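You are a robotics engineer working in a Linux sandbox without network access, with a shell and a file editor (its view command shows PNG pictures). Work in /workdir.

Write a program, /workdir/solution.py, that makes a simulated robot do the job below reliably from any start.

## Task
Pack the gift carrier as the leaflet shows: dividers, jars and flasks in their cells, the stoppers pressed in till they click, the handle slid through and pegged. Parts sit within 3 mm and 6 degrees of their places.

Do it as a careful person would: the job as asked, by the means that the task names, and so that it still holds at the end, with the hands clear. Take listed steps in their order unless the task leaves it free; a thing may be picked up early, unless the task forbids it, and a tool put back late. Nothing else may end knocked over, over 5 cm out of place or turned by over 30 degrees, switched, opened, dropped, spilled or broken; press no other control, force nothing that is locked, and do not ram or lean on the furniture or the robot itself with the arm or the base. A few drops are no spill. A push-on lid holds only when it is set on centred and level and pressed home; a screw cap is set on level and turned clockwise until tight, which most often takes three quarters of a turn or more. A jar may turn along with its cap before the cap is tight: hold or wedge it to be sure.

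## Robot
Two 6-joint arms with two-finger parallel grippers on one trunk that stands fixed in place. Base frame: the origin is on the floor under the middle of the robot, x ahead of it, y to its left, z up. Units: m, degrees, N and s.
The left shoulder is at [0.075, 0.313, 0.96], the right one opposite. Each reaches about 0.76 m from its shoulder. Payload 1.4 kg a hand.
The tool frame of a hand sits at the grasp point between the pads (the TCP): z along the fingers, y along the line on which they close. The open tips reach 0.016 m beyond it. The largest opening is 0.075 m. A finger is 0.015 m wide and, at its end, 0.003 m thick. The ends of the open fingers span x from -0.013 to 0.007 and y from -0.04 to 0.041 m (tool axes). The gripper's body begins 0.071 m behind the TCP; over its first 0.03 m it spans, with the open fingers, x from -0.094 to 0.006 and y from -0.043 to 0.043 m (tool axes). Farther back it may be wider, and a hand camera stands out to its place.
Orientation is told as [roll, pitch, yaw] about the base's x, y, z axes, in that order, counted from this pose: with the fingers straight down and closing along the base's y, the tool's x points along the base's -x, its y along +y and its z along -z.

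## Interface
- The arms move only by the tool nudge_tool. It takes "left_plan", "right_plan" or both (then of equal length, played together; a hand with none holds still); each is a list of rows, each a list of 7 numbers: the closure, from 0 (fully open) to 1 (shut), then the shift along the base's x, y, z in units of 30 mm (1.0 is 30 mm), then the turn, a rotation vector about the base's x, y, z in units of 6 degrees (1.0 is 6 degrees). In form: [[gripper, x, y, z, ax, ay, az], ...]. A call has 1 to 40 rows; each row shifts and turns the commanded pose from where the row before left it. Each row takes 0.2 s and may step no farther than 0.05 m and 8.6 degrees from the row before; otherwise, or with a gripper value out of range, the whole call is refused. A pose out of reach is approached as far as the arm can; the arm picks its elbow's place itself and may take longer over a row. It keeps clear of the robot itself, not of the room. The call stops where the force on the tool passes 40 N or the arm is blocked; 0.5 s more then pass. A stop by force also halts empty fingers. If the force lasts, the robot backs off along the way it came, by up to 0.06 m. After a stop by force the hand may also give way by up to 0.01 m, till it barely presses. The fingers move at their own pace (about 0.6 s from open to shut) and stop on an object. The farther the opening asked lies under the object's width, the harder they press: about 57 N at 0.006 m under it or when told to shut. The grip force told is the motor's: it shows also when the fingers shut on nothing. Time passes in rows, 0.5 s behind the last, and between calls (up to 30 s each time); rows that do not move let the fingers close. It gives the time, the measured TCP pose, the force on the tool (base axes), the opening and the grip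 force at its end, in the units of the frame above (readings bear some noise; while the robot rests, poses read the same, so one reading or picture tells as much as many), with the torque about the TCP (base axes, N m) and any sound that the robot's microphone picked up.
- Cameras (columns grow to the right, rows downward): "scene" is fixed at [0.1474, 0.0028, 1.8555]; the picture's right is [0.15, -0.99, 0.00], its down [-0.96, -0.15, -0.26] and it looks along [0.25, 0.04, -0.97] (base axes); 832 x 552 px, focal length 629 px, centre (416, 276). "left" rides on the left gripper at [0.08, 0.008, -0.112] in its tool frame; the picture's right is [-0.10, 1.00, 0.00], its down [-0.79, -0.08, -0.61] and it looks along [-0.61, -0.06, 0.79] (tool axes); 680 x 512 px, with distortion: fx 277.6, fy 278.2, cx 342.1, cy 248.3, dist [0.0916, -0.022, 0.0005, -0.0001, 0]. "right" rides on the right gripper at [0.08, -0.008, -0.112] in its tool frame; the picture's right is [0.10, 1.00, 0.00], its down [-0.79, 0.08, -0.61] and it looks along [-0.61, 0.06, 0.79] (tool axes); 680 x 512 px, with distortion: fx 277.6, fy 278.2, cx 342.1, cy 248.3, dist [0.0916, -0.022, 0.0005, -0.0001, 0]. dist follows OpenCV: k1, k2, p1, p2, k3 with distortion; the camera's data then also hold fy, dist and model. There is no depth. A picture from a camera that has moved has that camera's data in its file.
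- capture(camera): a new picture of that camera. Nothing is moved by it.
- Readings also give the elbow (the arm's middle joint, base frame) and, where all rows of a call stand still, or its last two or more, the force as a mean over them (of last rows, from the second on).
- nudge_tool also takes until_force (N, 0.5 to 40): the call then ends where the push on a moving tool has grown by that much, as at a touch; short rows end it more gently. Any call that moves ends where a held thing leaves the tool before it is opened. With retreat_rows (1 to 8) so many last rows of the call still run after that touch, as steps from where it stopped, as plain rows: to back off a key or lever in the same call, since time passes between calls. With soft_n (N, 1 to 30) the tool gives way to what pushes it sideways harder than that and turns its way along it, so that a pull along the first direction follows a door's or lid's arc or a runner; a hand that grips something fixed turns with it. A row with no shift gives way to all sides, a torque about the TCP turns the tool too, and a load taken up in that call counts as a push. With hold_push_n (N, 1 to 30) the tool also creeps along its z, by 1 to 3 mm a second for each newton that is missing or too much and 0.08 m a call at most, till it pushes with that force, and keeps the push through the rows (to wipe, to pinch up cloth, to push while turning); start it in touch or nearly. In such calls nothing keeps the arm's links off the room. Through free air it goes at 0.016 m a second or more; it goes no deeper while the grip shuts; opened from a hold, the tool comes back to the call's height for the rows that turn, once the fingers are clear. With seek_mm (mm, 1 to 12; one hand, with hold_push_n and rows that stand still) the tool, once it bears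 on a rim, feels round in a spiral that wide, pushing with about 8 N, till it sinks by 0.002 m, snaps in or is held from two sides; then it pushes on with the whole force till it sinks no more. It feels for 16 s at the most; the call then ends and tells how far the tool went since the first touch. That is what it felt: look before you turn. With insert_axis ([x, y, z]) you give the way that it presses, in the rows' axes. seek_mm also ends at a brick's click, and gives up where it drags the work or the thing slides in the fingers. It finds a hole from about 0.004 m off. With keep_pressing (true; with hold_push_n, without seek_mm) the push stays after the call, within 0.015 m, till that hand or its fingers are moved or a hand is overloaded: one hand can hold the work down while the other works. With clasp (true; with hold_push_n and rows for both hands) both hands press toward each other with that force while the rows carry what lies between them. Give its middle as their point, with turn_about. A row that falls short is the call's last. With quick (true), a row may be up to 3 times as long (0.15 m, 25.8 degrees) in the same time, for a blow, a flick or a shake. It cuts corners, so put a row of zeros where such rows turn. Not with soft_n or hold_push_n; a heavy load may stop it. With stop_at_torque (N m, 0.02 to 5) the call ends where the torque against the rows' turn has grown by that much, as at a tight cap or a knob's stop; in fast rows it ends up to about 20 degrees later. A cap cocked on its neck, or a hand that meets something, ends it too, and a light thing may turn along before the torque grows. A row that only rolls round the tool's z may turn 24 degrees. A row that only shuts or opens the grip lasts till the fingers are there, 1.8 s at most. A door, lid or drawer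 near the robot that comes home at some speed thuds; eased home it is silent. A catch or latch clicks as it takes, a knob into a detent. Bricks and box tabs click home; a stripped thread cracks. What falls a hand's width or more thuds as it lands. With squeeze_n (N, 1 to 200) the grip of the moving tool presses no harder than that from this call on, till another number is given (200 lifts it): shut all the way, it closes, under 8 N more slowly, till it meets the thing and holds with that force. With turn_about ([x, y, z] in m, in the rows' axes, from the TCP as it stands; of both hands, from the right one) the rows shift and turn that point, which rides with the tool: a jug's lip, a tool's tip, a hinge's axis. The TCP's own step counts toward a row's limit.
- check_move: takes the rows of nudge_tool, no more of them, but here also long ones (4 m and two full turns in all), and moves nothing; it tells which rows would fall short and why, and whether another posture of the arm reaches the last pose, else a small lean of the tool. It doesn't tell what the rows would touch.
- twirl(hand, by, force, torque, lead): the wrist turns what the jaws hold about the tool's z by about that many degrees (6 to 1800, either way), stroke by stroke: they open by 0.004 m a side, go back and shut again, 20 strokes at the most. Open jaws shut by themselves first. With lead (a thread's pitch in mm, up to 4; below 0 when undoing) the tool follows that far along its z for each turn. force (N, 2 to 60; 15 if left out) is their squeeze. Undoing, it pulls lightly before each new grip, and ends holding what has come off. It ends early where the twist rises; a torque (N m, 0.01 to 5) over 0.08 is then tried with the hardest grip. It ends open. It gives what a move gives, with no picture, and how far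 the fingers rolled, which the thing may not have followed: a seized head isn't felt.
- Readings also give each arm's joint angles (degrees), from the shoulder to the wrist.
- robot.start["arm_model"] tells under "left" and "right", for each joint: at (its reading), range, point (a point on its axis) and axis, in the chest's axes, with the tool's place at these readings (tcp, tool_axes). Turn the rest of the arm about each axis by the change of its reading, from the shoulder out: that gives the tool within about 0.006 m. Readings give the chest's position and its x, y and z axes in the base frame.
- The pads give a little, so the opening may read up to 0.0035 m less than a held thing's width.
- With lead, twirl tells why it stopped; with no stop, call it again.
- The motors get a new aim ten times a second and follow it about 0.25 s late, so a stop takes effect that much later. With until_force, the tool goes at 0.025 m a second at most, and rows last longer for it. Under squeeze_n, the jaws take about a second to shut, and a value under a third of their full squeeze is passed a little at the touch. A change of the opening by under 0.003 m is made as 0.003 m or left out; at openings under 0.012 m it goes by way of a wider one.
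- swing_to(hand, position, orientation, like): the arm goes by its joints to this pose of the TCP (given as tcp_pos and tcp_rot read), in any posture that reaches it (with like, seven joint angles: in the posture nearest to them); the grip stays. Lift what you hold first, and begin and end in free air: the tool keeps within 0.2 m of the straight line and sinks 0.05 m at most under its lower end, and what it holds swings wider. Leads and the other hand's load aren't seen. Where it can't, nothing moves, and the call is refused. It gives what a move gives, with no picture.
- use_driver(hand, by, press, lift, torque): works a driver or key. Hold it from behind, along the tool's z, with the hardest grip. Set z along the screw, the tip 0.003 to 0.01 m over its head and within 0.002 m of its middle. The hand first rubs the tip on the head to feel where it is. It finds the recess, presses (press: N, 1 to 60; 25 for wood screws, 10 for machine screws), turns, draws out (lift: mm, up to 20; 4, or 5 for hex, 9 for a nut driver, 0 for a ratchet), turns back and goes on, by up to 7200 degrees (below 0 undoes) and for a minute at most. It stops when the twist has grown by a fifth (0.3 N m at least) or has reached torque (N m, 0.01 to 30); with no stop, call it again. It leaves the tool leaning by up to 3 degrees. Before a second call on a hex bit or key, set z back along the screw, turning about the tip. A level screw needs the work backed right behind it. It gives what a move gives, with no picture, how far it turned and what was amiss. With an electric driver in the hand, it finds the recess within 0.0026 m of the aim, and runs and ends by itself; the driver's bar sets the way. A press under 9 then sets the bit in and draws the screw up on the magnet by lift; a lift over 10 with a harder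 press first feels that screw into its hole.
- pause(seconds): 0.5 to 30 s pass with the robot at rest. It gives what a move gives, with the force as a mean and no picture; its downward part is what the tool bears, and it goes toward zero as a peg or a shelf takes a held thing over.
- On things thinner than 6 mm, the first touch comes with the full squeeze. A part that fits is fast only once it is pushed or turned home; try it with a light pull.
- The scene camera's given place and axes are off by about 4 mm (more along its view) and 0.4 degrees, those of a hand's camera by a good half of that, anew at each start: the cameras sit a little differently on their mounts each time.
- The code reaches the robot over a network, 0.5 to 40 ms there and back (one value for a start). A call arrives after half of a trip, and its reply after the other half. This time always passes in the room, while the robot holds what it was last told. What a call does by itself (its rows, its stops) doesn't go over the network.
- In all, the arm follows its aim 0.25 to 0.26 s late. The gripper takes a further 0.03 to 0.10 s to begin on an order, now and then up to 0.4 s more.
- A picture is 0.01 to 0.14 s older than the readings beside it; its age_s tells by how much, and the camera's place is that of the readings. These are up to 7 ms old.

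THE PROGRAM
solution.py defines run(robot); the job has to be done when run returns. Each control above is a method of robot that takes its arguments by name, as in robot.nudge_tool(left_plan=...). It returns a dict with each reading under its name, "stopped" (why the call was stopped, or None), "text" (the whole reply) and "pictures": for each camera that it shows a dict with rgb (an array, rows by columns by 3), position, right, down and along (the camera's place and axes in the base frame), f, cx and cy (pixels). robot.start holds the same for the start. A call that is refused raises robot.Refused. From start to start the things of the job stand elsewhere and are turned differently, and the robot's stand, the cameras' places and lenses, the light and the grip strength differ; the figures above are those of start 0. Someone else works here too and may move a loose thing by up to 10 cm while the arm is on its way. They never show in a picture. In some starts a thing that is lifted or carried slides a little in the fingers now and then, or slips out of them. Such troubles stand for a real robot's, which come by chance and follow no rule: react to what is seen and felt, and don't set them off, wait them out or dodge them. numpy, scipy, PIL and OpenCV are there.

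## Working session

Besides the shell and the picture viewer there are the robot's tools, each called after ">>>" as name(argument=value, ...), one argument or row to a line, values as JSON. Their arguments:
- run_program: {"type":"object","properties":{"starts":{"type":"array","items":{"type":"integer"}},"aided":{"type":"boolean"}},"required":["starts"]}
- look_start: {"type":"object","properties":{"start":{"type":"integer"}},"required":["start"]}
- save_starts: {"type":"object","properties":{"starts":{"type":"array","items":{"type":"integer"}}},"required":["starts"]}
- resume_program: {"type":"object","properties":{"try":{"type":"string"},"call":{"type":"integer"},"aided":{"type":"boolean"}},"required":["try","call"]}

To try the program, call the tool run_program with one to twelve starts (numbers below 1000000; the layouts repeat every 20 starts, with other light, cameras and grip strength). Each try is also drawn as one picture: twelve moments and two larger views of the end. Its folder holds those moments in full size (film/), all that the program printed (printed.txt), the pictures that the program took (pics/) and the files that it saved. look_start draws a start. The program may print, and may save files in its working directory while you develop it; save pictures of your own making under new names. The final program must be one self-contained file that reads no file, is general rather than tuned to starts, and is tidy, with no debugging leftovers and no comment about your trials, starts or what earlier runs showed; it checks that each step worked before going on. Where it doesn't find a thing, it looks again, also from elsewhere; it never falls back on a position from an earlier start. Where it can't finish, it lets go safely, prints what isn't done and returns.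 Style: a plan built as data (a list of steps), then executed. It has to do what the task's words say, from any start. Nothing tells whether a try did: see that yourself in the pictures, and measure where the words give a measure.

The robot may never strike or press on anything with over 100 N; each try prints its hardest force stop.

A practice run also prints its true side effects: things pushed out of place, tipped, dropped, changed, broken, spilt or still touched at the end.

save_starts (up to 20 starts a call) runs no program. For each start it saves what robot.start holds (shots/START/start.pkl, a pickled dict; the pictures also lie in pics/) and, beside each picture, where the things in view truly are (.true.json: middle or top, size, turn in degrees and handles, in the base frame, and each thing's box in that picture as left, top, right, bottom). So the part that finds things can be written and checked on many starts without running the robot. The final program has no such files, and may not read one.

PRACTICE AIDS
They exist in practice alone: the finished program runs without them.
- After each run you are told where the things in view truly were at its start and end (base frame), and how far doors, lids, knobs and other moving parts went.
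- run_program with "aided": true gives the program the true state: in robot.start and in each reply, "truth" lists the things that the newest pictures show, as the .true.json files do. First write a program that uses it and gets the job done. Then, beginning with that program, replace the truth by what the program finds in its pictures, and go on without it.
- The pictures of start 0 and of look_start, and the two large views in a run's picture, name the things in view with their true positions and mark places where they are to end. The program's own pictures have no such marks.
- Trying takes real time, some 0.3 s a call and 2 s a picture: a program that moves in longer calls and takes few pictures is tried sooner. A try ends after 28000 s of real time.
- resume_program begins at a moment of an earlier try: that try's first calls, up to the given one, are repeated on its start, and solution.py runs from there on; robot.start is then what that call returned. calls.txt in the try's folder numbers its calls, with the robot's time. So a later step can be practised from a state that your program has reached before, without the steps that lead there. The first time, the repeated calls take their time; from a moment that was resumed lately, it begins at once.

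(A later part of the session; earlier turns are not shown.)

```bash
cd /workdir && for s in 11 5 19 7 3 16; do echo == $s; grep -E "press|^ *[0-9]+ (done|NOT done) (3|4|5|6|7|8|9|10|11) |STEP (6|7|8) |pick stopper" runs/022_start$s/dev.txt | cut -c1-200 | sed 's/the stopper at//; s/ mm f.*//; s/ t [0-9]* real [0-9]*//'; done
```

```text
== 11
 218 NOT done 3 mine 2.1 1.6 0.1 | true 2.9 1.5 -0.0 tilt 0
 243 done 3 mine 0.7 0.4 -0.1 | true 1.9 -0.5 -0.0 tilt 0
 296 done 4 mine 0.9 0.6 -0.3 | true 1.9 0.5 -0.0 tilt 0
 334 NOT done 5 mine 1.2 -2.5 -0.3 | true 1.9 -2.5 -0.0 tilt 0
 358 done 5 mine 0.5 0.7 -0.1 | true 1.9 1.5 -0.0 tilt 0
 358 STEP 6  65
 358  pick stopper left at 308.4 325.1 784.3 up 1.00 grip -5.0 0.0 30.9 lean -28 tilt 28 cost 0.4 play 7.5
 392    press -2.1,1.9/1/-6N -1.4,1.5/0/-4N -2.7,1.3/-0/-4N -1.4,2.4/-1/-12N -1.0,2.3/-1/-10N -1.7,1.7/-2/-16N -1.8,1.2/-3/-15N -2.1,0.8/-3/-18N -1.2,1.9/-4/-19N -1.8,1.3/-5/-23N -2.8,2.4/-6/-23N F -5
 397 done 6 mine -3.7 -2.8 0.1 | true -3.0 -3.5 0.1 tilt 0
 422 done 3 mine 0.9 2.5 0.6 | true 1.9 2.5 -0.0 tilt 0
 422 STEP 7  0
 422  pick stopper right at 331.9 142.4 784.9 up 1.00 grip -2.3 0.0 31.8 lean -14 tilt 12 cost 0.8 play 7.5
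 458    press 0.1,-0.4/-0/-4N -1.0,0.9/-1/-6N 0.0,-0.2/-2/-12N -0.4,0.1/-2/-12N -0.3,0.3/-3/-19N -0.7,0.6/-5/-21N F -3.9 -2.8 -3.8
 463 done 7 mine 0.4 2.9 -0.3 | true 1.0 2.5 0.1 tilt 0
 487 NOT done 4 mine -0.8 1.5 1.7 | true -1.1 3.5 -0.0 tilt 0
 511 NOT done 4 mine -1.5 2.6 0.5 | true -1.1 3.5 -0.0 tilt 0
== 5
 187 NOT done 3 
 288 done 3 mine 0.9 0.5 -0.1 | true 1.3 0.7 -0.0 tilt 0
 333 done 4 mine 1.5 -0.9 0.1 | true 1.3 -0.5 -0.0 tilt 0
 373 NOT done 5 mine -3.8 1.2 -0.3 | true -3.7 1.3 -0.0 tilt 0
 418 done 5 mine 1.8 0.6 0.4 | true 2.3 1.4 -0.0 tilt 0
 418 STEP 6  65
 418  pick stopper left at 346.2 199.7 784.0 up 1.00 grip -6.2 0.0 30.2 lean -35 tilt 37 cost 0.5 play 7.5
 462    press -3.4,3.0/1/-5N -3.2,2.8/1/-4N -3.0,2.0/0/-6N -1.9,1.8/-1/-7N -1.5,0.9/-1/-8N -1.4,2.5/-2/-7N -2.0,3.1/-2/-13N -2.0,2.0/-3/-13N -0.6,2.3/-3/-12N -2.3,1.7/-4/-17N -2.6,2.1/-4/-17N -1.7,2.0
 467 done 6 mine -3.3 -3.3 -0.3 | true -3.5 -3.4 0.1 tilt 0
 492 done 3 mine -0.9 0.4 0.2 | true -0.7 0.6 -0.0 tilt 0
 492 STEP 7  0
 492  pick stopper left at 351.3 288.2 784.6 up 1.00 grip -3.7 0.0 31.4 lean -21 tilt 24 cost 0.3 play 7.5
 525    press -0.1,1.2/0/-6N -0.8,1.5/-0/-8N -2.6,0.5/-1/-4N -1.0,0.7/-2/-12N -1.4,1.0/-2/-12N -1.5,1.3/-3/-15N -1.0,0.9/-4/-21N -0.9,1.2/-4/-20N -1.1,0.7/-6/-24N F -8.0 7.7 -5.5
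 530 done 7 mine -0.5 -2.3 -0.3 | true -0.5 -2.5 0.1 tilt 0
 555 done 4 mine -2.1 0.0 0.2 | true -1.7 0.5 -0.0 tilt 0
 555 STEP 8  -65 mm 
 555  pick stopper right at 356.5 93.5 783.8 up 1.00 grip -3.7 0.0 31.4 lean -21 tilt 21 cost 0.2 play 7.5
 585    press -1.0,-0.3/-1/-7N -1.2,-0.1/-2/-9N -0.9,-0.5/-2/-11N -1.5,-0.6/-3/-12N -1.0,-0.8/-4/-17N -0.6,-1.5/-4/-18N -1.0,-0.4/-6/-22N F -5.3 -3.8 -4.1
 590 done 8 mine 2.6 -3.4 -0.3 | true 2.5 -3.6 0.1 tilt 0
 615 done 5 mine -0.2 2.3 -1.2 | true -0.7 1.4 -0.0 tilt 0
== 19
 217 done 3 mine -0.2 -0.5 0.0 | true -0.5 0.4 -0.0 tilt 0
 262 done 4 mine -0.2 1.3 -0.2 | true -0.5 1.5 -0.0 tilt 0
 300 done 5 mine 1.4 -1.1 0.4 | true 0.5 0.6 -0.0 tilt 0
 300 STEP 6  65
 300  pick stopper left at 346.4 194.3 784.2 up 1.00 grip -5.0 0.0 30.9 lean -28 tilt 32 cost 0.4 play 7.5
 340    press -2.9,2.0/1/-5N -1.3,1.9/-0/-8N -1.7,2.1/-1/-3N -1.2,2.2/-1/-4N -2.2,0.4/-2/-13N -1.1,2.3/-2/-10N -2.1,1.5/-3/-14N -2.2,1.0/-3/-17N -2.2,1.7/-4/-19N -1.5,1.7/-5/-20N F -2.4 3.5 -3.4
 345 done 6 mine -2.5 -3.3 -0.2 | true -2.5 -3.6 0.1 tilt 0
 391 done 3 mine -0.7 1.3 0.6 | true -0.5 1.4 -0.0 tilt 0
 391 STEP 7  0
 391  pick stopper left at 389.4 314.2 784.3 up 1.00 grip -5.0 0.0 30.9 lean -28 tilt 24 cost 0.4 play 7.5
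 422    press -2.9,2.3/0/-9N -2.1,1.6/-1/-12N -2.1,1.4/-1/-13N -3.2,3.4/-2/-13N -3.2,1.8/-2/-16N -2.2,3.2/-3/-17N -1.6,2.6/-4/-19N F -5.8 3.7 -1.5
 427 done 7 mine 0.6 1.8 0.1 | true 0.6 1.5 0.1 tilt 0
 427 STEP 8  -65 mm 
 427  pick stopper left at 605.4 403.6 773.2 up 1.00 grip -3.7 0.0 31.4 lean -21 tilt 22 cost 0.2 play 7.5
 456    press -0.6,-0.1/-2/-3N -1.8,1.1/-2/-10N -1.5,0.7/-3/-11N -1.3,1.0/-3/-14N -2.0,0.5/-4/-21N -1.8,0.4/-6/-21N F -4.9 3.8 -2.7
 461 done 8 mine -1.9 -1.9 -0.3 | true -1.5 -2.3 0.1 tilt 0
 485 done 5 mine -0.8 -0.5 0.6 | true -1.5 -0.3 -0.0 tilt 0
 523 done 9 mine 0.3 0.4 -0.2 | true 0.3 0.6 0.5 tilt 0
 561 done 10 mine 0.5 0.2 0.2 | true 0.3 0.5 0.5 tilt 0
 606 done 11 mine -0.6 -0.3 0.3 | true -0.7 -0.6 0.5 tilt 0
== 7
 212 done 3 mine 0.3 0.8 -0.1 | true -0.1 0.5 -0.0 tilt 0
 264 done 4 mine 0.4 1.2 -0.1 | true -0.1 0.5 -0.0 tilt 0
 309 done 5 mine 0.0 1.4 -0.1 | true -0.1 1.5 -0.0 tilt 0
 309 STEP 6  65
 309  pick stopper left at 338.4 226.4 774.1 up 1.00 grip -5.0 0.0 30.9 lean -28 tilt 29 cost 0.3 play 7.5
 350    press -2.5,2.3/1/-5N -1.5,1.5/-0/-8N -1.9,1.6/-1/-9N -1.6,1.8/-1/-9N -1.2,2.1/-2/-6N -1.0,1.3/-3/-14N -1.9,1.5/-3/-11N -1.7,2.2/-4/-14N -2.0,1.6/-4/-16N -1.5,1.0/-5/-22N -1.7,1.6/-7/-22N F -8.
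 355 done 6 mine -2.7 -3.2 -0.2 | true -3.0 -3.5 0.1 tilt 0
 380 done 3 mine -0.2 1.8 0.2 | true -0.1 1.5 -0.0 tilt 0
 380 STEP 7  0
 380  pick stopper left at 338.8 362.4 774.3 up 1.00 grip -3.7 0.0 31.4 lean -21 tilt 21 cost 0.2 play 7.5
 420    press -0.5,1.0/0/-6N -1.2,0.5/-0/-7N -1.1,0.6/-1/-7N -0.7,1.1/-2/-13N -1.0,1.6/-2/-13N -1.6,1.5/-3/-16N -0.8,0.8/-4/-21N -1.7,0.3/-4/-22N -1.2,2.3/-6/-25N F -6.8 6.7 -4.3
 425 done 7 mine -1.9 -1.4 0.0 | true -2.0 -1.5 0.1 tilt 0
 450 NOT done 4 mine -1.4 2.4 0.2 | true -1.1 2.5 -0.0 tilt 0
 474 done 4 mine -0.4 -0.3 -0.2 | true -0.1 -0.5 -0.0 tilt 0
 474 STEP 8  -65 mm 
 474  pick stopper left at 383.8 311.1 785.2 up 1.00 grip -2.3 0.0 31.8 lean -14 tilt 13 cost 0.7 play 7.5
 512    press -0.2,-0.3/-0/-5N 0.1,0.2/-1/-9N -0.2,-0.3/-1/-12N -0.1,0.0/-2/-15N -0.2,0.4/-3/-14N 0.0,0.2/-4/-20N 0.3,0.0/-5/-21N F 7.2 -4.8 1.7
 517 done 8 mine 1.4 -0.5 -0.0 | true 2.0 -0.5 0.1 tilt 0
 555 NOT done 9 mine -1.0 2.3 -0.1 | true -1.1 2.5 0.5 tilt 0
 619 NOT done 9 
== 3
 210 done 3 mine 2.0 -0.4 0.3 | true 3.1 -0.9 -0.0 tilt 0
 248 done 4 mine 1.0 0.0 0.1 | true 0.1 0.5 -0.0 tilt 0
 286 done 5 mine -0.7 0.6 0.2 | true -0.0 -0.2 -0.0 tilt 0
 286 STEP 6  65
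 286  pick stopper left at 239.1 207.2 773.5 up 1.00 grip -5.0 0.0 30.9 lean -28 tilt 30 cost 0.8 play 7.5
 316    press -0.2,1.5/0/-8N -0.4,1.5/-1/-4N -0.7,1.5/-1/-9N -0.3,1.6/-2/-13N -0.6,1.3/-3/-15N -0.6,1.5/-3/-18N -0.8,0.6/-4/-21N F -6.2 6.1 -4.2
 321 done 6 mine -0.0 -1.5 -0.2 | true 0.1 -1.8 0.1 tilt 0
 321 STEP 7  0
 321  pick stopper left at 250.4 328.3 783.7 up 1.00 grip -2.3 0.0 31.8 lean -14 tilt 11 cost 0.8 play 7.5
 349    press 0.2,0.4/-0/-7N -0.2,-0.1/-1/-13N 0.1,0.2/-2/-16N -0.7,-0.3/-3/-17N -0.4,-0.3/-4/-22N F -6.2 5.8 -3.2
 354 done 7 mine 1.2 -0.5 0.1 | true 1.1 -0.5 0.1 tilt 0
 354 STEP 8  -65 mm 
 354  pick stopper left at 307.7 407.5 784.4 up 1.00 grip 1.9 0.0 31.9 lean 7 tilt 8 cost 0.7 play 7.5
 391    press -1.0,-0.4/-1/-7N -1.5,-1.1/-2/-9N -1.4,-1.3/-2/-10N -1.7,-1.5/-3/-17N -2.3,-1.8/-4/-19N -1.2,-2.1/-5/-21N F -2.8 2.7 -3.9
 396 done 8 mine -0.6 0.6 -0.3 | true 0.1 0.8 0.1 tilt 0
 434 done 9 mine -0.3 -0.0 -0.2 | true -0.3 -0.2 0.5 tilt 0
 472 NOT done 10 mine -2.8 1.1 -0.0 | true -2.2 1.6 0.5 tilt 0
 496 done 10 mine -1.0 1.7 -0.2 | true -1.1 2.5 0.5 tilt 0
 534 done 11 mine -1.0 -0.1 0.2 | true -1.1 1.2 0.5 tilt 0
== 16
 210 done 3 mine 0.6 -0.2 -0.1 | true 0.3 0.6 -0.0 tilt 0
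 248 done 4 mine -1.5 -0.4 -0.1 | true -1.7 -0.5 -0.0 tilt 0
 293 NOT done 5 mine 1.7 1.7 -0.6 | true 2.3 0.4 -0.0 tilt 0
 317 done 5 mine -0.9 0.6 -0.1 | true -0.7 0.4 -0.0 tilt 0
 317 STEP 6  65
 317  pick stopper left at 300.3 453.4 784.1 up 1.00 grip -3.7 0.0 31.4 lean -21 tilt 21 cost 0.2 play 7.5
 346    press -0.5,1.3/-1/-9N -0.8,1.2/-1/-12N -0.5,0.7/-2/-15N -1.0,1.3/-3/-15N -1.7,0.0/-3/-21N -1.3,2.4/-5/-22N F -1.7 1.8 -2.7
 351 done 6 mine 0.4 0.0 -0.1 | true 0.4 0.6 0.1 tilt 0
 351 STEP 7  0
 351  pick stopper left at 334.1 371.8 785.3 up 1.00 grip 1.9 0.0 31.9 lean 7 tilt 10 cost 0.8 play 7.5
 382    press -1.9,-2.7/-1/-8N -1.4,-1.8/-2/-7N -1.7,-2.2/-3/-13N -1.5,-2.1/-3/-14N -1.3,-2.3/-4/-17N -1.6,-2.2/-4/-19N -1.9,-2.1/-5/-22N F -4.1 2.8 -2.8
 387 done 7 mine 1.8 -0.3 0.6 | true 2.4 -0.5 0.1 tilt 0
 387 STEP 8  -65 mm 
 387  pick stopper left at 334.0 283.7 785.1 up 1.00 grip -0.9 0.0 32.0 lean -7 tilt 9 cost 0.6 play 7.5
 429    press -0.3,-1.0/-1/-9N 0.5,0.2/-2/-13N 0.8,0.8/-3/-16N 0.2,-0.3/-4/-18N 0.5,0.2/-5/-23N F -4.6 2.8 -3.5
 434 done 8 mine -1.0 1.9 -0.1 | true -0.6 1.4 0.1 tilt 0
 472 done 9 mine 1.3 -0.0 0.0 | true 2.5 -0.6 0.5 tilt 0
 510 done 10 mine 0.3 -0.2 0.5 | true 0.5 0.5 0.5 tilt 0
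 548 NOT done 11 mine 2.2 0.1 0.3 | true 2.5 0.7 0.5 tilt 0
 573 done 11 mine -0.5 0.2 -0.5 | true 0.5 0.6 0.5 tilt 0
```

```bash
cd /workdir && show(){ awk -v a=$2 -v b=$3 '$1>=a && $1<=b' runs/022_start$1/dev.txt | cut -c1-150; echo; }; show 11 192 218; show 11 312 334; show 5 350 373; show 3 450 472; show 16 526 548
```

```text
 194    fit carrier lr 0.76 n651 d 0.2 0.0 0.1 0.0 0.0 -0.1
 194    fit flask lr 0.53 n306 d -0.0 -0.1 -0.1 0.2 -0.1 0.0
 198    creep l  3.8/-7 1.5/-0 1.0/-3 1.1/-0 lead 2.5 -7.6 8.2 F 2.3 -1.3 -2.4
 201    creep l G 0.5/1 0.9/0 1.1/-1 lead 2.5 -7.6 8.1 F 5.2 -5.1 -1.6
 206    creep l G 0.6/2 1.0/1 0.5/2 1.0/2 0.6/-0 lead 2.6 -7.7 5.0 F 2.4 -1.8 -1.3
 208    fit carrier lr 0.75 n623 d 0.5 -0.1 -0.1 0.0 -0.0 0.2
 208    fit flask lr 0.51 n225 d 0.1 0.3 0.3 0.5 -0.4 -0.0
 212    creep l  0.6/-1 3.1/2 1.3/-0 1.0/2 lead 1.0 -7.4 3.1 F -0.2 0.2 -1.2
 213    creep l G 2.0/1 lead 0.8 -6.8 2.9 F -5.8 6.4 -2.7
 217    fit carrier lr 0.70 n678 d -0.0 -0.2 -0.0 0.0 -0.0 0.0
 217    fit flask lr 0.49 n264 d 1.6 -2.3 0.1 0.8 0.3 0.0
 218 NOT done 3 t 351 real 390 mine 2.1 1.6 0.1 | true 2.9 1.5 -0.0 tilt 0
 218 STEP 3 the flask at 65 mm fro
 218  pick flask right at 405.7 -117.3 824.1 up 1.00 grip 0.5 0.0 100.1 lean -7 tilt 7 cost 0.2 play 7.5

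 314    creep l  7.6/-3 1.5/1 2.3/-1 0.7/0 lead 2.7 -4.7 2.6 F 4.4 -4.4 -0.6
 317    creep l G 0.5/1 1.3/1 1.1/1 lead 2.4 -4.6 1.4 F 2.8 -1.7 0.3
 322    creep l G 0.9/-2 0.7/0 1.3/0 0.5/1 0.8/2 lead 2.6 -4.8 0.2 F -2.7 1.9 -2.1
 324    fit carrier lr 0.73 n619 d 0.1 0.0 -0.0 0.0 -0.0 0.1
 324    fit flask lr 0.58 n164 d 0.2 0.1 0.0 -0.3 -1.4 -0.0
 328    creep l  0.9/-0 0.5/1 1.8/1 1.4/1 lead 2.2 -4.3 -1.5 F 1.7 -2.4 1.3
 329    creep l G 0.5/1 lead 2.6 -4.4 -2.0 F -6.7 4.7 0.5
 333    fit carrier lr 0.65 n652 d 1.0 0.0 -0.0 0.0 0.0 0.1
 333    fit flask lr 0.63 n170 d -1.7 -1.1 -0.3 0.2 -0.1 -0.0
 334 NOT done 5 t 493 real 532 mine 1.2 -2.5 -0.3 | true 1.9 -2.5 -0.0 tilt 0
 334 STEP 5 the flask at -65 mm fr
 334  pick flask left at 402.8 13.2 823.5 up 1.00 grip 0.5 0.0 100.1 lean -7 tilt 7 cost 0.2 play 7.5

 351    creep l  6.5/-7 3.5/3 2.1/1 0.8/1 lead 6.1 1.6 5.0 F -0.1 0.9 -0.6
 354    creep l G 1.9/-0 0.5/1 0.6/0 lead 6.6 2.0 4.4 F -0.7 3.1 -1.1
 359    creep l G 1.1/1 2.1/-0 2.0/-0 1.7/2 2.0/1 lead 4.5 3.6 2.8 F -1.8 1.8 -1.1
 361    fit carrier lr 0.67 n441 d 1.2 1.4 -0.1 0.0 -0.0 0.2
 361    fit flask lr 0.65 n138 d -0.5 0.5 0.7 0.4 0.6 -0.0
 365    creep l  1.6/-1 1.6/0 1.4/0 0.9/2 lead 4.6 5.5 2.7 F -1.3 -1.4 4.9
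 366    creep l G 0.6/3 lead 4.5 6.0 1.5 F -2.9 1.0 5.0
 367    creep l G 1.8/2 lead 4.1 6.1 0.6 F -1.0 -3.8 7.1
 368    creep l G 1.9/3 lead 3.1 5.9 -0.4 F -1.5 -5.5 7.3
 372    fit carrier lr 0.73 n496 d -1.4 -1.5 0.0 -0.0 -0.0 -0.1
 372    fit flask lr 0.63 n171 d -0.0 2.1 -0.3 0.4 -0.4 -0.0
 373 NOT done 5 t 586 real 606 mine -3.8 1.2 -0.3 | true -3.7 1.3 -0.0 tilt 0
 373 STEP 5 the flask at -65 mm fr
 373  pick flask left at 432.1 12.8 823.6 up 1.00 grip 0.5 0.0 100.1 lean -7 tilt 7 cost 0.5 play 7.5

 452    creep l  1.2/2 0.9/0 1.0/-0 0.3/1 lead 0.7 -1.0 -1.3 F 1.0 0.7 -1.3
 455    creep l G 0.5/-0 0.5/-0 0.7/0 lead 0.7 -1.0 -1.3 F 0.0 0.9 -0.4
 460    creep l G 0.4/0 0.2/1 0.8/0 0.3/-0 0.9/0 lead 0.7 -1.0 -1.7 F -0.1 0.1 -1.1
 462    fit carrier lr 0.65 n534 d 0.2 -0.7 0.1 0.0 -0.0 -0.2
 462    fit plum butter jar lr 0.60 n216 d 0.2 -1.4 -0.8 -0.9 0.1 0.0
 466    creep l  0.8/-1 0.5/0 0.4/1 0.7/0 lead -0.5 -0.5 -1.8 F 0.0 1.1 -0.7
 467    creep l G 0.4/1 lead -0.7 -0.4 -2.1 F 4.7 -3.0 4.1
 471    fit carrier lr 0.61 n620 d 0.7 0.3 -0.1 -0.0 -0.0 0.0
 471    fit plum butter jar lr 0.66 n257 d 1.6 3.1 -0.1 0.3 0.5 0.0
 472 NOT done 10 t 701 real 749 mine -2.8 1.1 -0.0 | true -2.2 1.6 0.5 tilt 0
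 472 STEP 10 the plum butter jar at
 472  pick plum butter jar left at 328.6 5.5 813.2 up 1.00 grip -1.3 0.0 94.8 lean -21 tilt 20 cost 0.3 play 7.5

 528    creep l  8.1/0 4.2/3 2.3/1 1.1/-0 lead 2.5 -7.2 3.3 F 2.2 -2.0 -1.3
 531    creep l G 1.7/-1 1.3/1 1.1/2 lead 2.3 -7.8 2.9 F 0.0 -0.7 -1.0
 536    creep l G 1.1/2 0.6/0 1.1/-1 0.8/-1 0.7/0 lead 2.3 -7.9 2.7 F 0.3 0.4 -0.2
 538    fit carrier lr 0.74 n495 d 0.1 0.3 -0.1 0.0 0.0 -0.0
 538    fit apricot jar lr 0.71 n189 d 0.3 -0.6 -2.1 1.7 1.0 0.0
 542    creep l  0.4/-5 0.6/-2 0.1/1 0.4/2 lead 2.6 -8.0 4.6 F 0.7 -0.8 -0.5
 543    creep l G 1.8/2 lead 2.1 -7.8 3.8 F -0.3 0.3 0.0
 547    fit carrier lr 0.74 n576 d 0.6 0.9 -0.2 0.0 0.0 0.3
 547    fit apricot jar lr 0.80 n222 d 1.0 -1.5 0.1 -0.6 -0.2 0.0
 548 NOT done 11 t 784 real 853 mine 2.2 0.1 0.3 | true 2.5 0.7 0.5 tilt 0
 548 STEP 11 the apricot jar at 65 
 548  pick apricot jar right at 335.1 -17.1 814.0 up 1.00 grip -0.1 0.0 95.0 lean -7 tilt 6 cost 0.3 play 7.5
```

```bash
cd /workdir && awk '/STEP 9/{p=1} p' runs/022_start4/dev.txt | grep -v "fit carrier" | cut -c1-170 | head -90
```

```text
 490 STEP 9 the ajvar jar at -65 m
 490  pick ajvar jar left at 436.2 244.2 817.8 up 1.00 grip -0.1 0.0 95.0 lean -7 tilt 7 cost 0.2 play 7.5
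 492    fit ajvar jar l 0.78 n170 d 0.5 -0.6 0.1 -0.3 0.3 -0.0
 498    creep l  5.2/4 0.8/2 1.0/-0 0.5/-0 0.9/0 0.8/0 lead 1.3 -4.4 -2.4 F 0.3 0.1 1.6
 499    opening 44.9 57.1
 501    send l -> stopped in row 7 (left hand): the held thing left the tool; the commanded pose is now the measured one [] F 0.9 -1.0 0.2
 501 TROUBLE Trouble the left arm was stopped on its way: stopped in row 7 (left hand): the held thing left the tool; the commanded pose is now the measured one travel<ho
Trying again: the left arm was stopped on its way: stopped in row 7 (left hand): the held thing left the tool; the commanded pose is now the measured one
 503 NOT done 9 t 813 real 867 
 503 STEP -2 finding the parts
 552    fit handle rrrrrrrl 0.70 n1887 d 1.0 -0.2 1.0 -0.0 0.0 -0.1
 552    fit plum butter jar lllllsrl 0.67 n1281 d -0.2 -0.7 -0.0 0.3 0.2 -0.0
 552    fit peg rrrrrrsr 0.83 n722 d -0.1 -0.4 0.8 -0.0 0.2 -0.2
 552    fit peg rrrrrrrs 0.66 n707 d 0.4 0.1 0.2 0.2 -0.1 -0.7
 552 done -2 t 906 real 958 
 552 STEP 9 the ajvar jar at -65 m
 552  pick ajvar jar left at 381.0 174.7 812.4 up 0.95 grip 1.7 0.0 94.7 lean 14 tilt 4 cost 0.6 play 7.5
 554    fit ajvar jar l 0.75 n27 d 0.2 -0.7 0.1 0.0 0.0 0.0
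 560    creep l  2.1/2 1.1/1 0.3/1 0.9/1 0.9/-0 1.1/0 lead 1.8 0.4 -2.3 F -0.1 -1.7 1.9
 561    opening 45.2 56.5
 562    send l -> stopped in row 6 (left hand): the held thing left the tool; the commanded pose is now the measured one [] F 0.1 -0.1 -0.6
 562 TROUBLE Trouble lifting the ajvar jar: stopped in row 6 (left hand): the held thing left the tool; the commanded pose is now the measured one fetch
Trying again: lifting the ajvar jar: stopped in row 6 (left hand): the held thing left the tool; the commanded pose is now the measured one
 566 NOT done 9 t 937 real 977 
 566 STEP -2 finding the parts
 615    fit handle rrrrrrlr 0.71 n2002 d 0.3 0.7 -0.5 -0.0 -0.0 0.0
 615    fit plum butter jar llllllsr 0.69 n1408 d 0.4 0.1 -0.1 -0.1 -0.2 -0.0
 615    fit peg rrrrrrsl 0.80 n742 d -0.0 0.6 0.3 0.0 -0.7 0.4
 615    fit peg rrrrrrrr 0.65 n708 d 0.1 0.5 -0.1 0.0 -0.0 -0.4
 615 done -2 t 1030 real 1070 
 615 STEP 9 the ajvar jar at -65 m
 615  pick ajvar jar left at 387.9 165.2 810.9 up 0.98 grip 1.7 0.0 94.7 lean 14 tilt 4 cost 0.5 play 7.5
 617    fit ajvar jar l 0.88 n37 d 0.0 -0.9 0.4 0.0 -0.0 -0.0
 623    creep l  2.3/3 0.7/0 0.2/1 0.4/-0 0.7/-0 1.2/0 lead 1.5 0.1 -2.0 F -0.5 1.8 2.9
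 624    opening 44.5 56.9
 630    fit ajvar jar lr 0.66 n156 d -1.1 2.2 -0.1 2.3 2.1 -0.1
 634    creep l  9.6/-2 1.7/5 1.8/3 1.3/1 lead 6.7 2.4 1.7 F -0.3 0.9 -0.8
 637    creep l G 0.6/0 0.9/1 1.6/-0 lead 6.7 2.0 1.5 F 0.4 -0.8 -0.6
 642    creep l G 1.4/-0 0.9/0 0.7/1 0.9/1 1.3/0 lead 6.6 1.6 0.3 F -0.1 -0.5 -0.8
 644    fit ajvar jar lr 0.62 n105 d 0.6 0.5 -0.5 0.8 -0.7 -0.0
 648    creep l  4.1/2 2.1/2 1.5/0 1.2/2 lead 3.8 -2.4 -1.7 F -0.7 0.2 4.2
 651    fit ajvar jar lr 0.65 n106 d -0.8 0.3 0.4 0.2 0.8 0.0
 655    creep l  3.3/-1 2.6/1 2.9/1 2.3/3 lead 7.5 -6.6 -1.3 F -0.8 1.0 5.9
 658    fit ajvar jar lr 0.62 n107 d 0.4 0.3 -0.7 0.6 -0.4 -0.0
 662    creep l  4.7/0 2.2/2 3.1/1 2.3/2 lead 6.8 -12.6 -1.3 F 0.2 2.5 -0.1
 665    fit ajvar jar lr 0.63 n124 d -0.1 0.1 0.2 0.0 0.0 0.0
 668    creep l  3.8/2 3.7/1 2.8/3 lead 7.9 -17.5 -1.5 F -3.6 5.7 -0.7
 672    fit ajvar jar lr 0.60 n120 d 0.7 0.1 -0.1 0.2 -0.8 -0.0
 676    creep l  6.3/-0 4.2/4 4.4/3 3.0/4 lead 7.6 -7.3 -0.2 F -2.0 2.0 1.0
 679    fit ajvar jar lr 0.65 n123 d -0.4 -0.2 0.2 -0.2 0.4 0.0
 683    creep l  3.9/2 3.3/1 2.5/2 2.5/2 lead 8.9 -13.1 -1.3 F 0.6 0.5 4.0
 686    fit ajvar jar lr 0.61 n125 d -0.1 0.2 0.0 0.2 0.0 0.0
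 686 TROUBLE Blocked the ajvar jar does not go in pass_through
Trying again: the ajvar jar does not go in
 690 NOT done 9 t 1123 real 1202 
 690 STEP 9 the ajvar jar at -65 m
 694    fit ajvar jar lr 0.66 n196 d 0.6 0.1 -0.5 0.2 -0.7 0.0
 698    creep l  8.0/2 1.7/2 2.6/-1 0.4/1 lead 6.0 1.4 1.2 F -1.9 2.3 -2.3
 701    creep l G 1.1/-1 1.6/1 0.6/2 lead 5.4 1.5 0.3 F -0.2 -0.3 -1.1
 706    creep l G 1.0/-1 0.8/1 1.7/-0 0.8/-0 0.5/0 lead 5.3 1.1 0.5 F 0.5 0.2 -0.1
 708    fit ajvar jar lr 0.71 n115 d 1.7 -2.6 -0.2 -2.7 -2.1 0.0
 712    creep l  3.6/-1 0.2/-0 0.6/1 0.1/1 lead 3.3 1.8 0.4 F -0.9 1.1 1.0
 713    creep l G 0.2/1 lead 3.4 1.7 -0.2 F -0.7 -0.3 1.4
 717    fit ajvar jar lr 0.76 n160 d -0.2 -1.4 0.0 0.1 -0.2 -0.0
 718    send r -> out of reach ['right hand out of reach, approached as far as the arm can: row 1 (row 1: joint 4 at its end (1 is at the shoulder); short by 0.006 m and 
 718 TROUBLE Trouble the right arm was stopped on its way: out of reach travel<park
Trying again: the right arm was stopped on its way: out of reach
 720 done 9 t 1160 real 1247 mine 1.8 -0.1 -0.1 | true 2.5 0.4 0.5 tilt 0
 720 STEP -2 finding the parts
 769    fit handle rrrrrrls 0.70 n2003 d -0.1 0.5 0.2 0.1 -0.0 0.1
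 769    fit plum butter jar llllllls 0.71 n1300 d -0.3 0.4 0.5 0.0 0.1 0.0
 769    fit peg rrrrrrrr 0.73 n721 d 0.0 0.1 0.2 -0.0 0.4 0.5
 769    fit peg rrrrrrrr 0.63 n691 d 0.1 -0.3 -0.1 0.6 0.0 0.2
 769 done -2 t 1254 real 1327 
 769 STEP 10 the plum butter jar at
 769  pick plum butter jar left at 414.9 451.6 819.2 up 1.00 grip -0.7 0.0 95.0 lean -14 tilt 14 cost 0.2 play 7.5
 771    fit plum butter jar l 0.76 n173 d 0.8 -0.9 -1.2 -0.2 0.1 0.0
 777    creep l  1.7/1 0.6/1 0.3/1 0.6/0 1.0/-0 0.4/0 lead 0.3 1.9 -1.4 F -0.8 0.5 2.7
 778    opening 45.2 56.4
 783    fit plum butter jar lr 0.60 n252 d -0.1 0.3 0.1 -0.5 -0.1 0.0
 787    creep l  4.2/-0 1.3/2 1.5/-1 0.8/1 lead 3.2 -0.8 0.4 F 0.2 -0.9 -0.2
 790    creep l G 0.7/1 0.9/-0 0.1/1 lead 3.2 -0.7 -0.5 F 0.3 0.4 -1.3
 795    creep l G 1.5/1 1.2/-1 1.1/0 0.5/-1 1.2/0 lead 2.6 -1.1 -0.7 F 1.2 -0.1 0.2
 797    fit plum butter jar lr 0.65 n237 d -0.1 0.2 -0.3 0.2 0.3 -0.0
 801    creep l  1.2/1 1.4/-1 0.2/0 0.0/1 lead 2.5 -1.2 -1.1 F -0.2 -0.4 1.9
 802    creep l G 1.6/1 lead 2.4 -1.4 -1.7 F 3.0 -3.4 7.2
 806    fit plum butter jar lr 0.69 n260 d 0.6 -0.3 0.5 0.0 0.1 0.0
 807 done 10 t 1308 real 1380 mine -0.7 0.9 0.4 | true -0.6 1.5 0.5 tilt 0
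 807 STEP 11 the apricot jar at 65 
 807 TROUBLE Lost no apricot jar is in sight next_part
```

```bash
cd /workdir && awk '/NOT done 9 t/{p=1} p' runs/022_start7/dev.txt | grep -v "fit carrier" | cut -c1-170 | head -32; echo; tail -32 runs/022_start8/dev.txt | cut -c1-170; ls runs/022_start4 runs/022_start8
```

```text
 555 NOT done 9 t 775 real 850 mine -1.0 2.3 -0.1 | true -1.1 2.5 0.5 tilt 0
 555 STEP 9 the ajvar jar at -65 m
 555  pick ajvar jar left at 380.8 22.4 813.3 up 1.00 grip 0.5 0.0 93.0 lean -0 tilt 0 cost 0.5 play 7.5
 557    fit ajvar jar l 0.75 n86 d 0.2 0.8 0.9 -0.0 0.0 0.0
 563    creep l  2.3/1 0.5/2 0.5/1 0.4/1 0.3/-1 0.8/-0 lead 0.8 -1.3 -2.1 F -1.2 1.8 0.6
 564    opening 45.5 57.6
 569    fit ajvar jar lr 0.60 n161 d -1.1 -3.8 -0.1 -1.3 1.2 -0.0
 572    creep l  2.8/1 1.1/4 1.3/7 lead 3.0 -0.9 -5.4 F 2.6 -3.7 17.2
 576    fit ajvar jar lr 0.63 n166 d -0.1 -0.6 -0.2 -0.8 0.3 -0.0
 580    creep l  2.5/1 1.2/4 2.4/6 2.4/9 lead 1.8 -2.3 -9.9 F -0.1 -3.2 23.8
 584    fit ajvar jar lr 0.61 n166 d -0.0 -0.9 -0.6 -1.8 0.4 -0.0
 588    creep l  3.2/0 0.7/4 0.6/6 2.5/8 lead 2.7 -0.0 -8.4 F 0.6 -4.0 24.5
 592    fit ajvar jar lr 0.60 n165 d -0.0 -0.4 0.3 -1.0 0.1 -0.0
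 595    creep l  2.4/0 1.0/4 0.6/7 lead 1.3 0.6 -5.0 F 2.8 -4.0 16.0
 599    fit ajvar jar lr 0.59 n165 d -0.1 -0.2 0.3 -0.4 -0.2 0.0
 603    creep l  1.5/1 1.3/4 0.5/6 1.6/9 lead 1.3 -0.2 -9.6 F -0.3 -2.2 22.6
 607    fit ajvar jar lr 0.60 n157 d 0.1 -0.7 -1.2 -1.0 0.3 -0.0
 611    creep l  1.3/-0 2.1/3 1.1/6 0.9/9 lead 1.4 -0.4 -8.2 F 0.0 -5.6 22.0
 615    fit ajvar jar lr 0.61 n168 d -0.3 -0.6 -0.3 -0.7 -0.0 -0.0
 615 TROUBLE Blocked the ajvar jar does not go in pass_through
Trying again: the ajvar jar does not go in
 619 NOT done 9 t 836 real 939 

 249    fit carrier lr 0.50 n862 d 0.1 -0.2 0.2 -0.0 0.0 0.0
 249    fit flask lr 0.48 n290 d -1.2 0.9 -0.8 0.3 0.8 0.0
 253    creep l  10.8/-0 2.8/1 0.9/1 1.2/-3 lead 4.3 -3.7 1.9 F 3.7 -2.8 -1.1
 256    creep l G 0.9/-1 0.2/1 0.6/2 lead 4.2 -3.3 1.0 F 2.4 -0.5 -0.8
 261    creep l G 0.6/2 0.6/1 0.9/1 0.5/-0 0.8/1 lead 4.3 -3.3 -1.1 F 0.8 0.4 0.3
 263    fit carrier lr 0.55 n827 d 0.4 0.1 -0.0 0.0 -0.0 0.0
 263    fit flask lr 0.48 n242 d -0.1 0.2 0.2 -0.1 -0.1 -0.0
 267    creep l  0.7/-0 0.2/-1 1.0/-0 0.4/1 lead 4.2 -3.4 -0.9 F 0.1 0.9 1.7
 268    creep l G 0.4/1 lead 4.1 -3.4 -1.3 F -3.0 1.9 3.7
 272    fit carrier lr 0.53 n887 d -0.1 -0.2 0.0 -0.0 -0.0 -0.0
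 272    fit flask lr 0.48 n254 d 1.2 -1.0 -0.1 0.5 0.8 0.0
 273 done 4 t 430 real 455 mine 0.8 1.3 -0.2 | true 0.7 1.5 -0.0 tilt 0
 273 STEP 5 the flask at -65 mm fr
 273  pick flask left at 564.3 325.6 827.2 up 1.00 grip 0.5 0.0 99.8 lean 21 tilt 21 cost 0.9 play 7.5
 275    fit flask l 0.65 n52 d 0.3 1.4 0.4 0.2 -0.0 -0.0
 281    creep l  1.4/3 0.8/2 0.9/1 1.4/-0 0.4/-1 1.0/1 lead 1.4 -2.3 -2.3 F -0.4 0.9 1.6
 282    opening 23.5 60.4
 283 TROUBLE NoWay no free way for the left arm find<travel<hover<__init__
Trying again: no free way for the left arm
 286 NOT done 5 t 450 real 469 
 286 STEP 5 the flask at -65 mm fr
 286 TROUBLE NoWay no free way for the left arm find<travel<hover<__init__
Trying again: no free way for the left arm
 289 NOT done 5 t 454 real 474 
 289 STEP 5 the flask at -65 mm fr
 289 TROUBLE NoWay no free way for the left arm find<travel<hover<__init__
Trying again: no free way for the left arm
 292 NOT done 5 t 457 real 478 
 292 STEP 5 the flask at -65 mm fr
 292 TROUBLE NoWay no free way for the left arm find<travel<hover<put_down<set_aside
Trying again: no free way for the left arm
 295 NOT done 5 t 462 real 482 
runs/022_start4:
calls.txt
ck148.pkl
ck162.pkl
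ck203.pkl
ck236.pkl
ck269.pkl
ck308.pkl
ck346.pkl
ck384.pkl
ck419.pkl
ck458.pkl
ck490.pkl
ck50.pkl
ck503.pkl
ck552.pkl
ck566.pkl
ck615.pkl
ck690.pkl
ck720.pkl
ck769.pkl
ck807.pkl
ck808.pkl
ck99.pkl
dev.txt
film
film.png
log.pkl
ov_-1_148.jpg
ov_0_162.jpg
ov_10_769.jpg
ov_1_203.jpg
ov_2_236.jpg
ov_3_269.jpg
ov_4_308.jpg
ov_5_346.jpg
ov_6_384.jpg
ov_7_419.jpg
ov_8_458.jpg
ov_9_490.jpg
ov_9_552.jpg
ov_9_615.jpg
ov_9_690.jpg
pics
printed.txt
solution.py
tr501.pkl
tr562.pkl
tr686.pkl
tr718.pkl
tr807.pkl

runs/022_start8:
calls.txt
ck104.pkl
ck137.pkl
ck170.pkl
ck209.pkl
ck234.pkl
ck273.pkl
ck286.pkl
ck289.pkl
ck292.pkl
ck295.pkl
ck50.pkl
ck64.pkl
dev.txt
film
film.png
log.pkl
ov_-1_50.jpg
ov_0_64.jpg
ov_1_104.jpg
ov_2_137.jpg
ov_3_170.jpg
ov_3_209.jpg
ov_4_234.jpg
ov_5_273.jpg
pics
printed.txt
solution.py
tr283.pkl
tr286.pkl
tr289.pkl
tr292.pkl
```

View /workdir/runs/022_start4/ov_9_552.jpg

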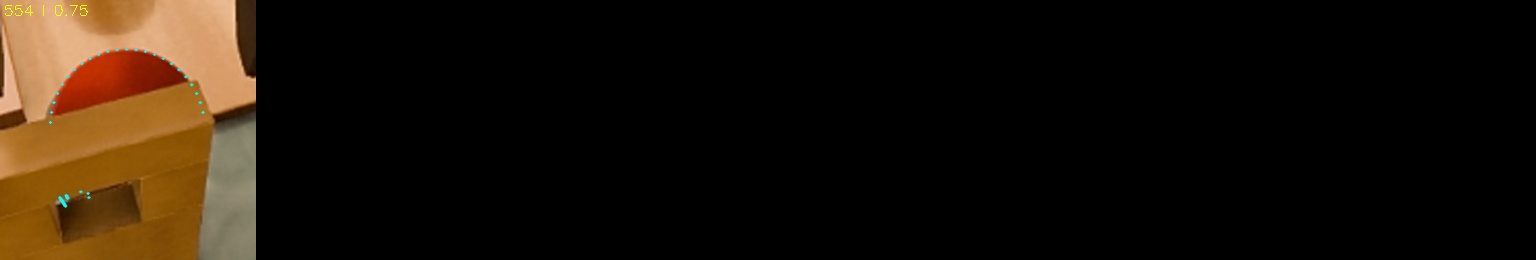

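View /workdir/runs/022_start4/ov_9_615.jpg

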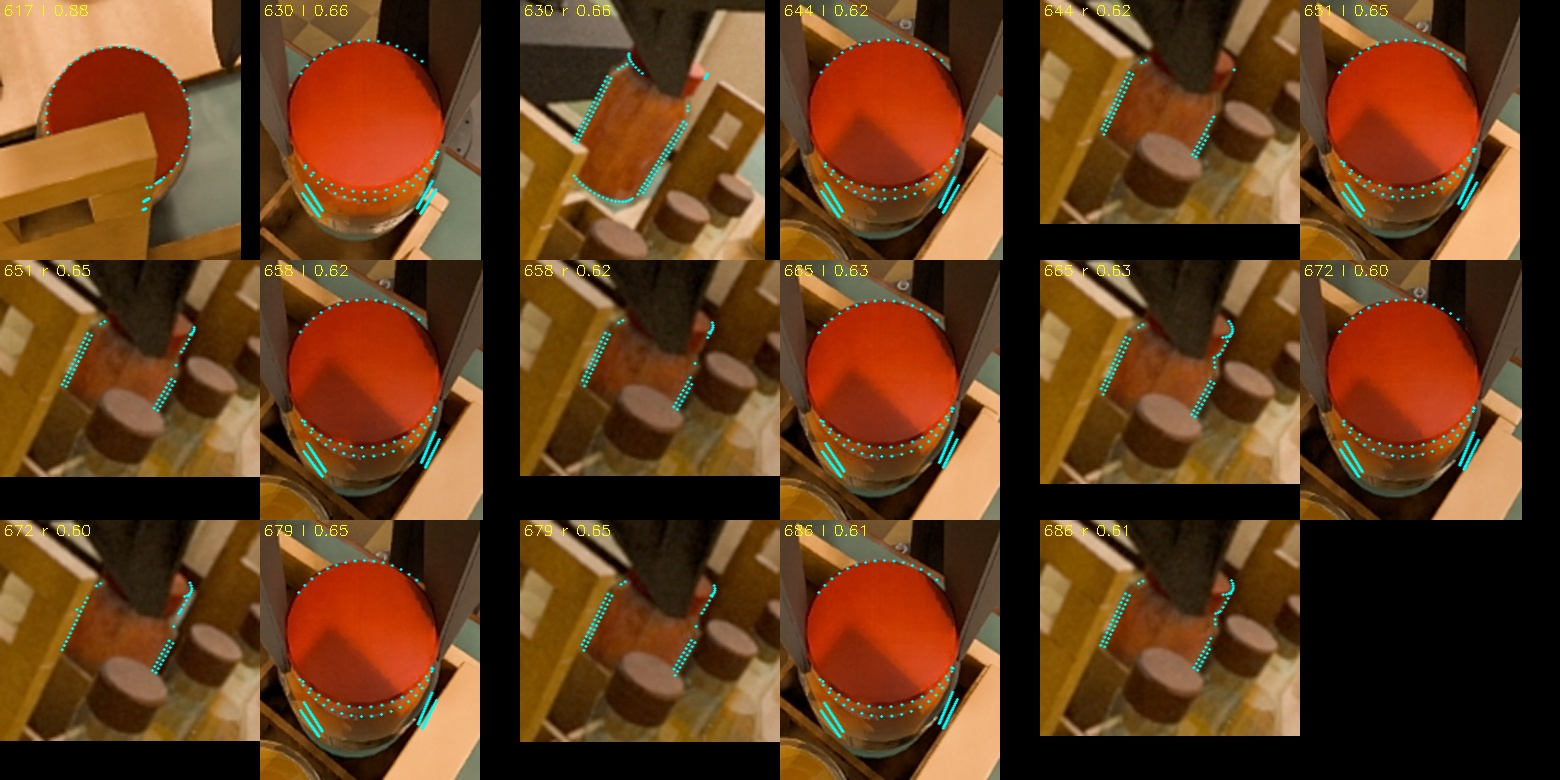

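```bash
cd /workdir && ls runs/022_start4/pics | tail -5; ls runs/022_start4/film; cat runs/022_start4/printed.txt | tail; cat dev.py rec.py mont.py
```

```text
846_right.png
854_left.json
854_left.png
855_right.json
855_right.png
00_0s.png
01_48s.png
02_95s.png
03_175s.png
04_258s.png
05_347s.png
06_477s.png
07_651s.png
08_903s.png
09_1011s.png
10_1141s.png
11_1313s.png
9@501 the left arm was stopped on its way: row 7 (left hand): the travel<hover<__init__
9@562 lifting the ajvar jar: row 6 (left hand): the held thing le fetch
9@686 the ajvar jar does not go in pass_through
9@718 the right arm was stopped on its way: out of reach travel<park
11@807 no apricot jar is in sight next_part
undone [11, 12, 13, 14] calls 808 real 1383
import pickle,time
from sol import *
from mont import mont
np.set_printoptions(precision=2,suppress=True,linewidth=200)
def rpy(r,p,y): return Rotation.from_euler('xyz',[r,p,y],degrees=True).as_matrix()@DOWN
U=np.array([1000]*3+[1/DEG]*3)
def loadlog(path):
    D=pickle.load(open(path,'rb')); chains={h:Chain(D['start'],h) for h in SIDES}; V=[]
    for l in D['log']:
        h=l['cam']
        if h=='scene': v=View(h,l['pic'])
        else:
            v=View(h,l['pic'],None,l['read'][h+'_opening'])
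            v.read=pose(v.T[:3,:3]@chains[h].given_mount[:3,:3].T,l['read'][h+'_tcp_pos'])
        v.tag=l['tag']; v.all=l['read']; V.append(v)
    return D,chains,V
def ortho(v,T,xr,yr,s=8,grid=10,gamma=0.8):
    """picture of the plane z=0 of frame T; x to the right, y up (mm)"""
    xs=np.arange(xr[0],xr[1],1/s)+.5/s; ys=np.arange(yr[1],yr[0],-1/s)-.5/s
    P=np.stack([*np.meshgrid(xs,ys),np.zeros((len(ys),len(xs)))],-1)*MM
    uv=v.project(P@T[:3,:3].T+T[:3,3]).astype(np.float32)
    im=cv2.remap(v.rgb,uv,None,cv2.INTER_CUBIC); im=(255*(im/255.)**gamma).astype(np.uint8)
    o=im.copy()
    for x in np.arange(np.ceil(xr[0]/grid)*grid,xr[1],grid):
        u=int((x-xr[0])*s); cv2.line(o,(u,0),(u,len(ys)),(0,255,255),1); cv2.putText(im,'%d'%x,(u+1,len(ys)-3),0,.35,(255,255,255),1)
    for y in np.arange(np.ceil(yr[0]/grid)*grid,yr[1],grid):
        u=int((yr[1]-y)*s); cv2.line(o,(0,u),(len(xs),u),(0,255,255),1); cv2.putText(im,'%d'%y,(1,u-1),0,.35,(255,255,255),1)
    return cv2.addWeighted(im,.75,o,.25,0)
def plane(T,o,x,y): return T@pose(np.stack([x,y,np.cross(x,y)],1),np.array(o)*MM)
def tpose(t):
    c=np.array(t['centre']); c[2]=t['foot_top_z'][0]; return pose(turn(EZ*t['yaw']*DEG),c)
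def overlay(v,items,s=3,pad=15,others=Solids(),crop=True,flip=True,gamma=.8,box_=None):
    P=[]
    for sh,T in items:
        p,t,seen=sh.outline(carry(inverse(T),v.T[None,:3,3])[0]); p=carry(T,p[seen]); p=p[in_sight(v,p,others+sh.opaque.at(T))]; P.append(v.project(p))
    A=np.concatenate(P)
    lo,hi=(np.maximum(A.min(0)-pad,0).astype(int),np.minimum(A.max(0)+pad,v.size).astype(int)) if len(A) and crop else (np.array([0,0]),v.size)
    if box_ is not None: s=min(box_/(hi-lo).max(),8)
    im=cv2.resize(v.rgb[lo[1]:hi[1],lo[0]:hi[0]],None,fx=s,fy=s,interpolation=cv2.INTER_CUBIC); im=(255*(im/255.)**gamma).astype(np.uint8)
    for k,p in enumerate(P):
        for u in ((p-lo+.5)*s-.5): cv2.circle(im,tuple((u*16).astype(int)),14,[(0,255,255),(255,255,255),(0,255,0),(255,0,255),(80,120,255)][k%5],-1,cv2.LINE_AA,4)
    return im[::-1,::-1] if flip and v.name!='scene' else im
def fitdims(make,d0,insts,V,free=None,iters=(5,3,2,2,2),vs=(.5,.12),verbose=True,others=None,centres=None):
    """joint fit of dimensions, instance poses (list of [T,ways]) and small view corrections; make(d)-> shape or list of shapes per instance"""
    d=dict(d0); keys=free or list(d); insts=[[T,w] for T,w in insts]; VT=[v.T.copy() for v in V]
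    ofs=np.cumsum([len(keys)]+[w.shape[1] for _,w in insts]); n=ofs[-1]+6*len(V); tot=np.zeros(n)
    if centres is not None: tot[ofs[-1]:]=np.concatenate([step_to(c,v.T)/np.repeat([vs[0]*MM,vs[1]*DEG],3) for c,v in zip(centres,V)])
    mk=lambda d:(lambda s:s if isinstance(s,list) else [s]*len(insts))(make(d))
    for reach in iters:
        S=mk(d); SS=[]
        for k in keys:
            e=dict(d); e[k]+=1e-4; SS.append(mk(e))
        Js=[];Wh=[];St=[]
        for vi,v in enumerate(V):
            for ii,(T,w) in enumerate(insts):
                eye=carry(inverse(T),v.T[None,:3,3])[0]; p,t,seen=S[ii].outline(eye); P=carry(T,p); t=t@T[:3,:3].T
                oth=sum([S[j].opaque.at(insts[j][0]) for j in range(len(insts))],others or Solids())
                seen&=in_sight(v,P,oth)&(abs(np.sum(unit(P-v.T[:3,3])*t,-1))<.97)
                if seen.sum()<5: continue
                P=P[seen]; px=v.project(P); nr=unit(v.project(P+1e-4*t[seen])-px)[:,::-1]*[-1,1]
                B=np.stack([np.sum((v.project(P+1e-5*a)-px)*nr,-1) for a in np.eye(3)],1)/1e-5
                J=np.zeros((len(P),n))
                for k,s2 in enumerate(SS):
                    p2=s2[ii].outline(eye)[0]
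                    if len(p2)==len(p): J[:,k]=np.sum((carry(T,p2)[seen]-P)*B,1)/1e-4*2
                J[:,ofs[ii]:ofs[ii+1]]=np.c_[B,np.cross(P-T[:3,3],B)]@w
                J[:,ofs[-1]+6*vi:ofs[-1]+6*vi+6]=-np.c_[B*vs[0]*MM,np.cross(P-v.T[:3,3],B)*vs[1]*DEG]
                a,b=edge_peaks(v,px,nr,reach); Js.append(J.astype(np.float32));Wh.append(a);St.append(b)
        J=np.concatenate(Js);Wh=np.concatenate(Wh);St=np.concatenate(St); x=np.zeros(n)
        for blur in np.linspace(reach/2,max(.7,reach/4),5):
            miss=Wh-(J@x)[:,None]; w=St*np.exp(-.5*(miss/blur)**2); pull=(w**2*miss).sum(1)/((w**2).sum(1)+1e-12); Wt=J.T*(w.max(1)*.5/blur**2)
            H=Wt@J+np.eye(n); x+=np.linalg.solve(H,Wt@pull-tot-x)
        tot+=x
        for k,key in enumerate(keys): d[key]+=2*x[k]
        for ii in range(len(insts)): insts[ii][0]=stepped(insts[ii][0],insts[ii][1]@x[ofs[ii]:ofs[ii+1]])
        for vi,v in enumerate(V): v.T=stepped(v.T,x[ofs[-1]+6*vi:][:6]*np.repeat([vs[0]*MM,vs[1]*DEG],3))
    sd=np.sqrt(np.diag(np.linalg.inv(H)))
    if verbose: print('score %.2f n %d'%(w.max(1).mean(),len(w)),' '.join('%s=%.2f(%.2f)'%(k,d[k],2*sd[i]) for i,k in enumerate(keys)))
    return d,[i[0] for i in insts]
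def bestviews(V,P,n,k=2,oth=Solids(),span=None):
    sc=[]
    for v in V:
        if v.name=='scene': sc.append(0);continue
        d=v.T[:3,3]-P; pts=P[None] if span is None else span
        sc.append(in_sight(v,pts,oth).all()*max(unit(d)@n,0)/norm(d))
    return np.argsort(sc)[::-1][:k]
def orthos(V,P,xr,yr,k=2,s=8,grid=10,oth=Solids()):
    c=carry(P,np.array([[np.mean(xr),np.mean(yr),0],[xr[0]*.8+xr[1]*.2,np.mean(yr),0],[xr[0]*.2+xr[1]*.8,np.mean(yr),0]])*MM)
    out=[]
    for i in bestviews(V,c[0],P[:3,2],k,oth,c):
        im=ortho(V[i],P,xr,yr,s=s,grid=grid); cv2.putText(im,'v%d'%i,(40,15),0,.5,(255,255,255),1); out.append(im)
    return out
def truth(n):
    import json
    out={}
    for c in('left','right','scene'):
        for t in json.load(open(f'/workdir/shots/{n}/pics/000_{c}.true.json'))['things']: out[(t['name'],tuple(t['centre']))]=t
    return list(out.values())
import glob
class Still:
    def __init__(s,start): s.start=start
def unpack(views):
    for v in views: v.rgb=cv2.imdecode(v.rgb,1); v.cache={}
    return views
def pack(views):
    out=[]
    for v in views:
        v=copy.copy(v); v.rgb=cv2.imencode('.png',v.rgb)[1]; v.free=None; v.cache={}; out.append(v)
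    return out
def survey(n):
    D=pickle.load(open(sorted(glob.glob(f'/workdir/runs/00[789]_start{n}/survey.pkl'))[-1],'rb')); rig=Rig(Still(D['start'])); V=unpack(D['views'])
    for v in V: rig.mask(v)
    return rig,V
def calibrated(n,name='cal'):
    rig,V,extra=pickle.load(open(f'/workdir/data/{name}{n}.pkl','rb')); unpack(V)
    for v in V: rig.mask(v)
    return rig,V,extra
SH={'gift':CARRIER,'long':LONG_DIVIDER,'short':SHORT_DIVIDER,'carrier handle':HANDLE,'jar':JAR,'brandy':FLASK,'stopper':STOPPER,'peg':PEG}
HT={'gift':172,'long':56,'short':56,'carrier handle':18,'jar':96,'brandy':115,'stopper':27,'peg':40}
def kname(t):
    n=t['name']
    return {'gift carrier':'carrier','long card divider':'long divider','short card divider':'short divider','carrier handle':'handle','brandy flask':'flask','flask stopper':'stopper','handle peg':'peg'}.get(n,n.replace('small ',''))
"""development only: counts and logs the calls"""
import pickle,time,numpy as np
class Rec:
    def __init__(s,robot,n=0): s.robot=robot; s.start=robot.start; s.Refused=robot.Refused; s.n=n; s.log=[]; s.truth=robot.start.get('truth')
    def __getattr__(s,k):
        if k.startswith('__'): raise AttributeError(k)
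        f=getattr(s.robot,k)
        def g(**a):
            r=f(**a); s.n+=1
            if r.get('truth'): s.truth=r['truth']
            s.log.append((k,a,{x:y for x,y in r.items() if x!='pictures'})); return r
        return g
import cv2, numpy as np
def mont(ims,cols,path,scale=1.0,labels=None):
    ims=[cv2.resize(i,None,fx=scale,fy=scale,interpolation=cv2.INTER_AREA if scale<1 else cv2.INTER_CUBIC) if scale!=1 else i.copy() for i in ims]
    h=max(i.shape[0] for i in ims); w=max(i.shape[1] for i in ims)
    rows=(len(ims)+cols-1)//cols
    out=np.zeros((rows*h,cols*w,3),np.uint8)
    for k,i in enumerate(ims):
        i=np.ascontiguousarray(i)
        cv2.putText(i,str(labels[k] if labels else k),(3,15),0,0.5,(255,255,0),1)
        out[k//cols*h:k//cols*h+i.shape[0],k%cols*w:k%cols*w+i.shape[1]]=i
    cv2.imwrite(path,out[...,::-1])
```

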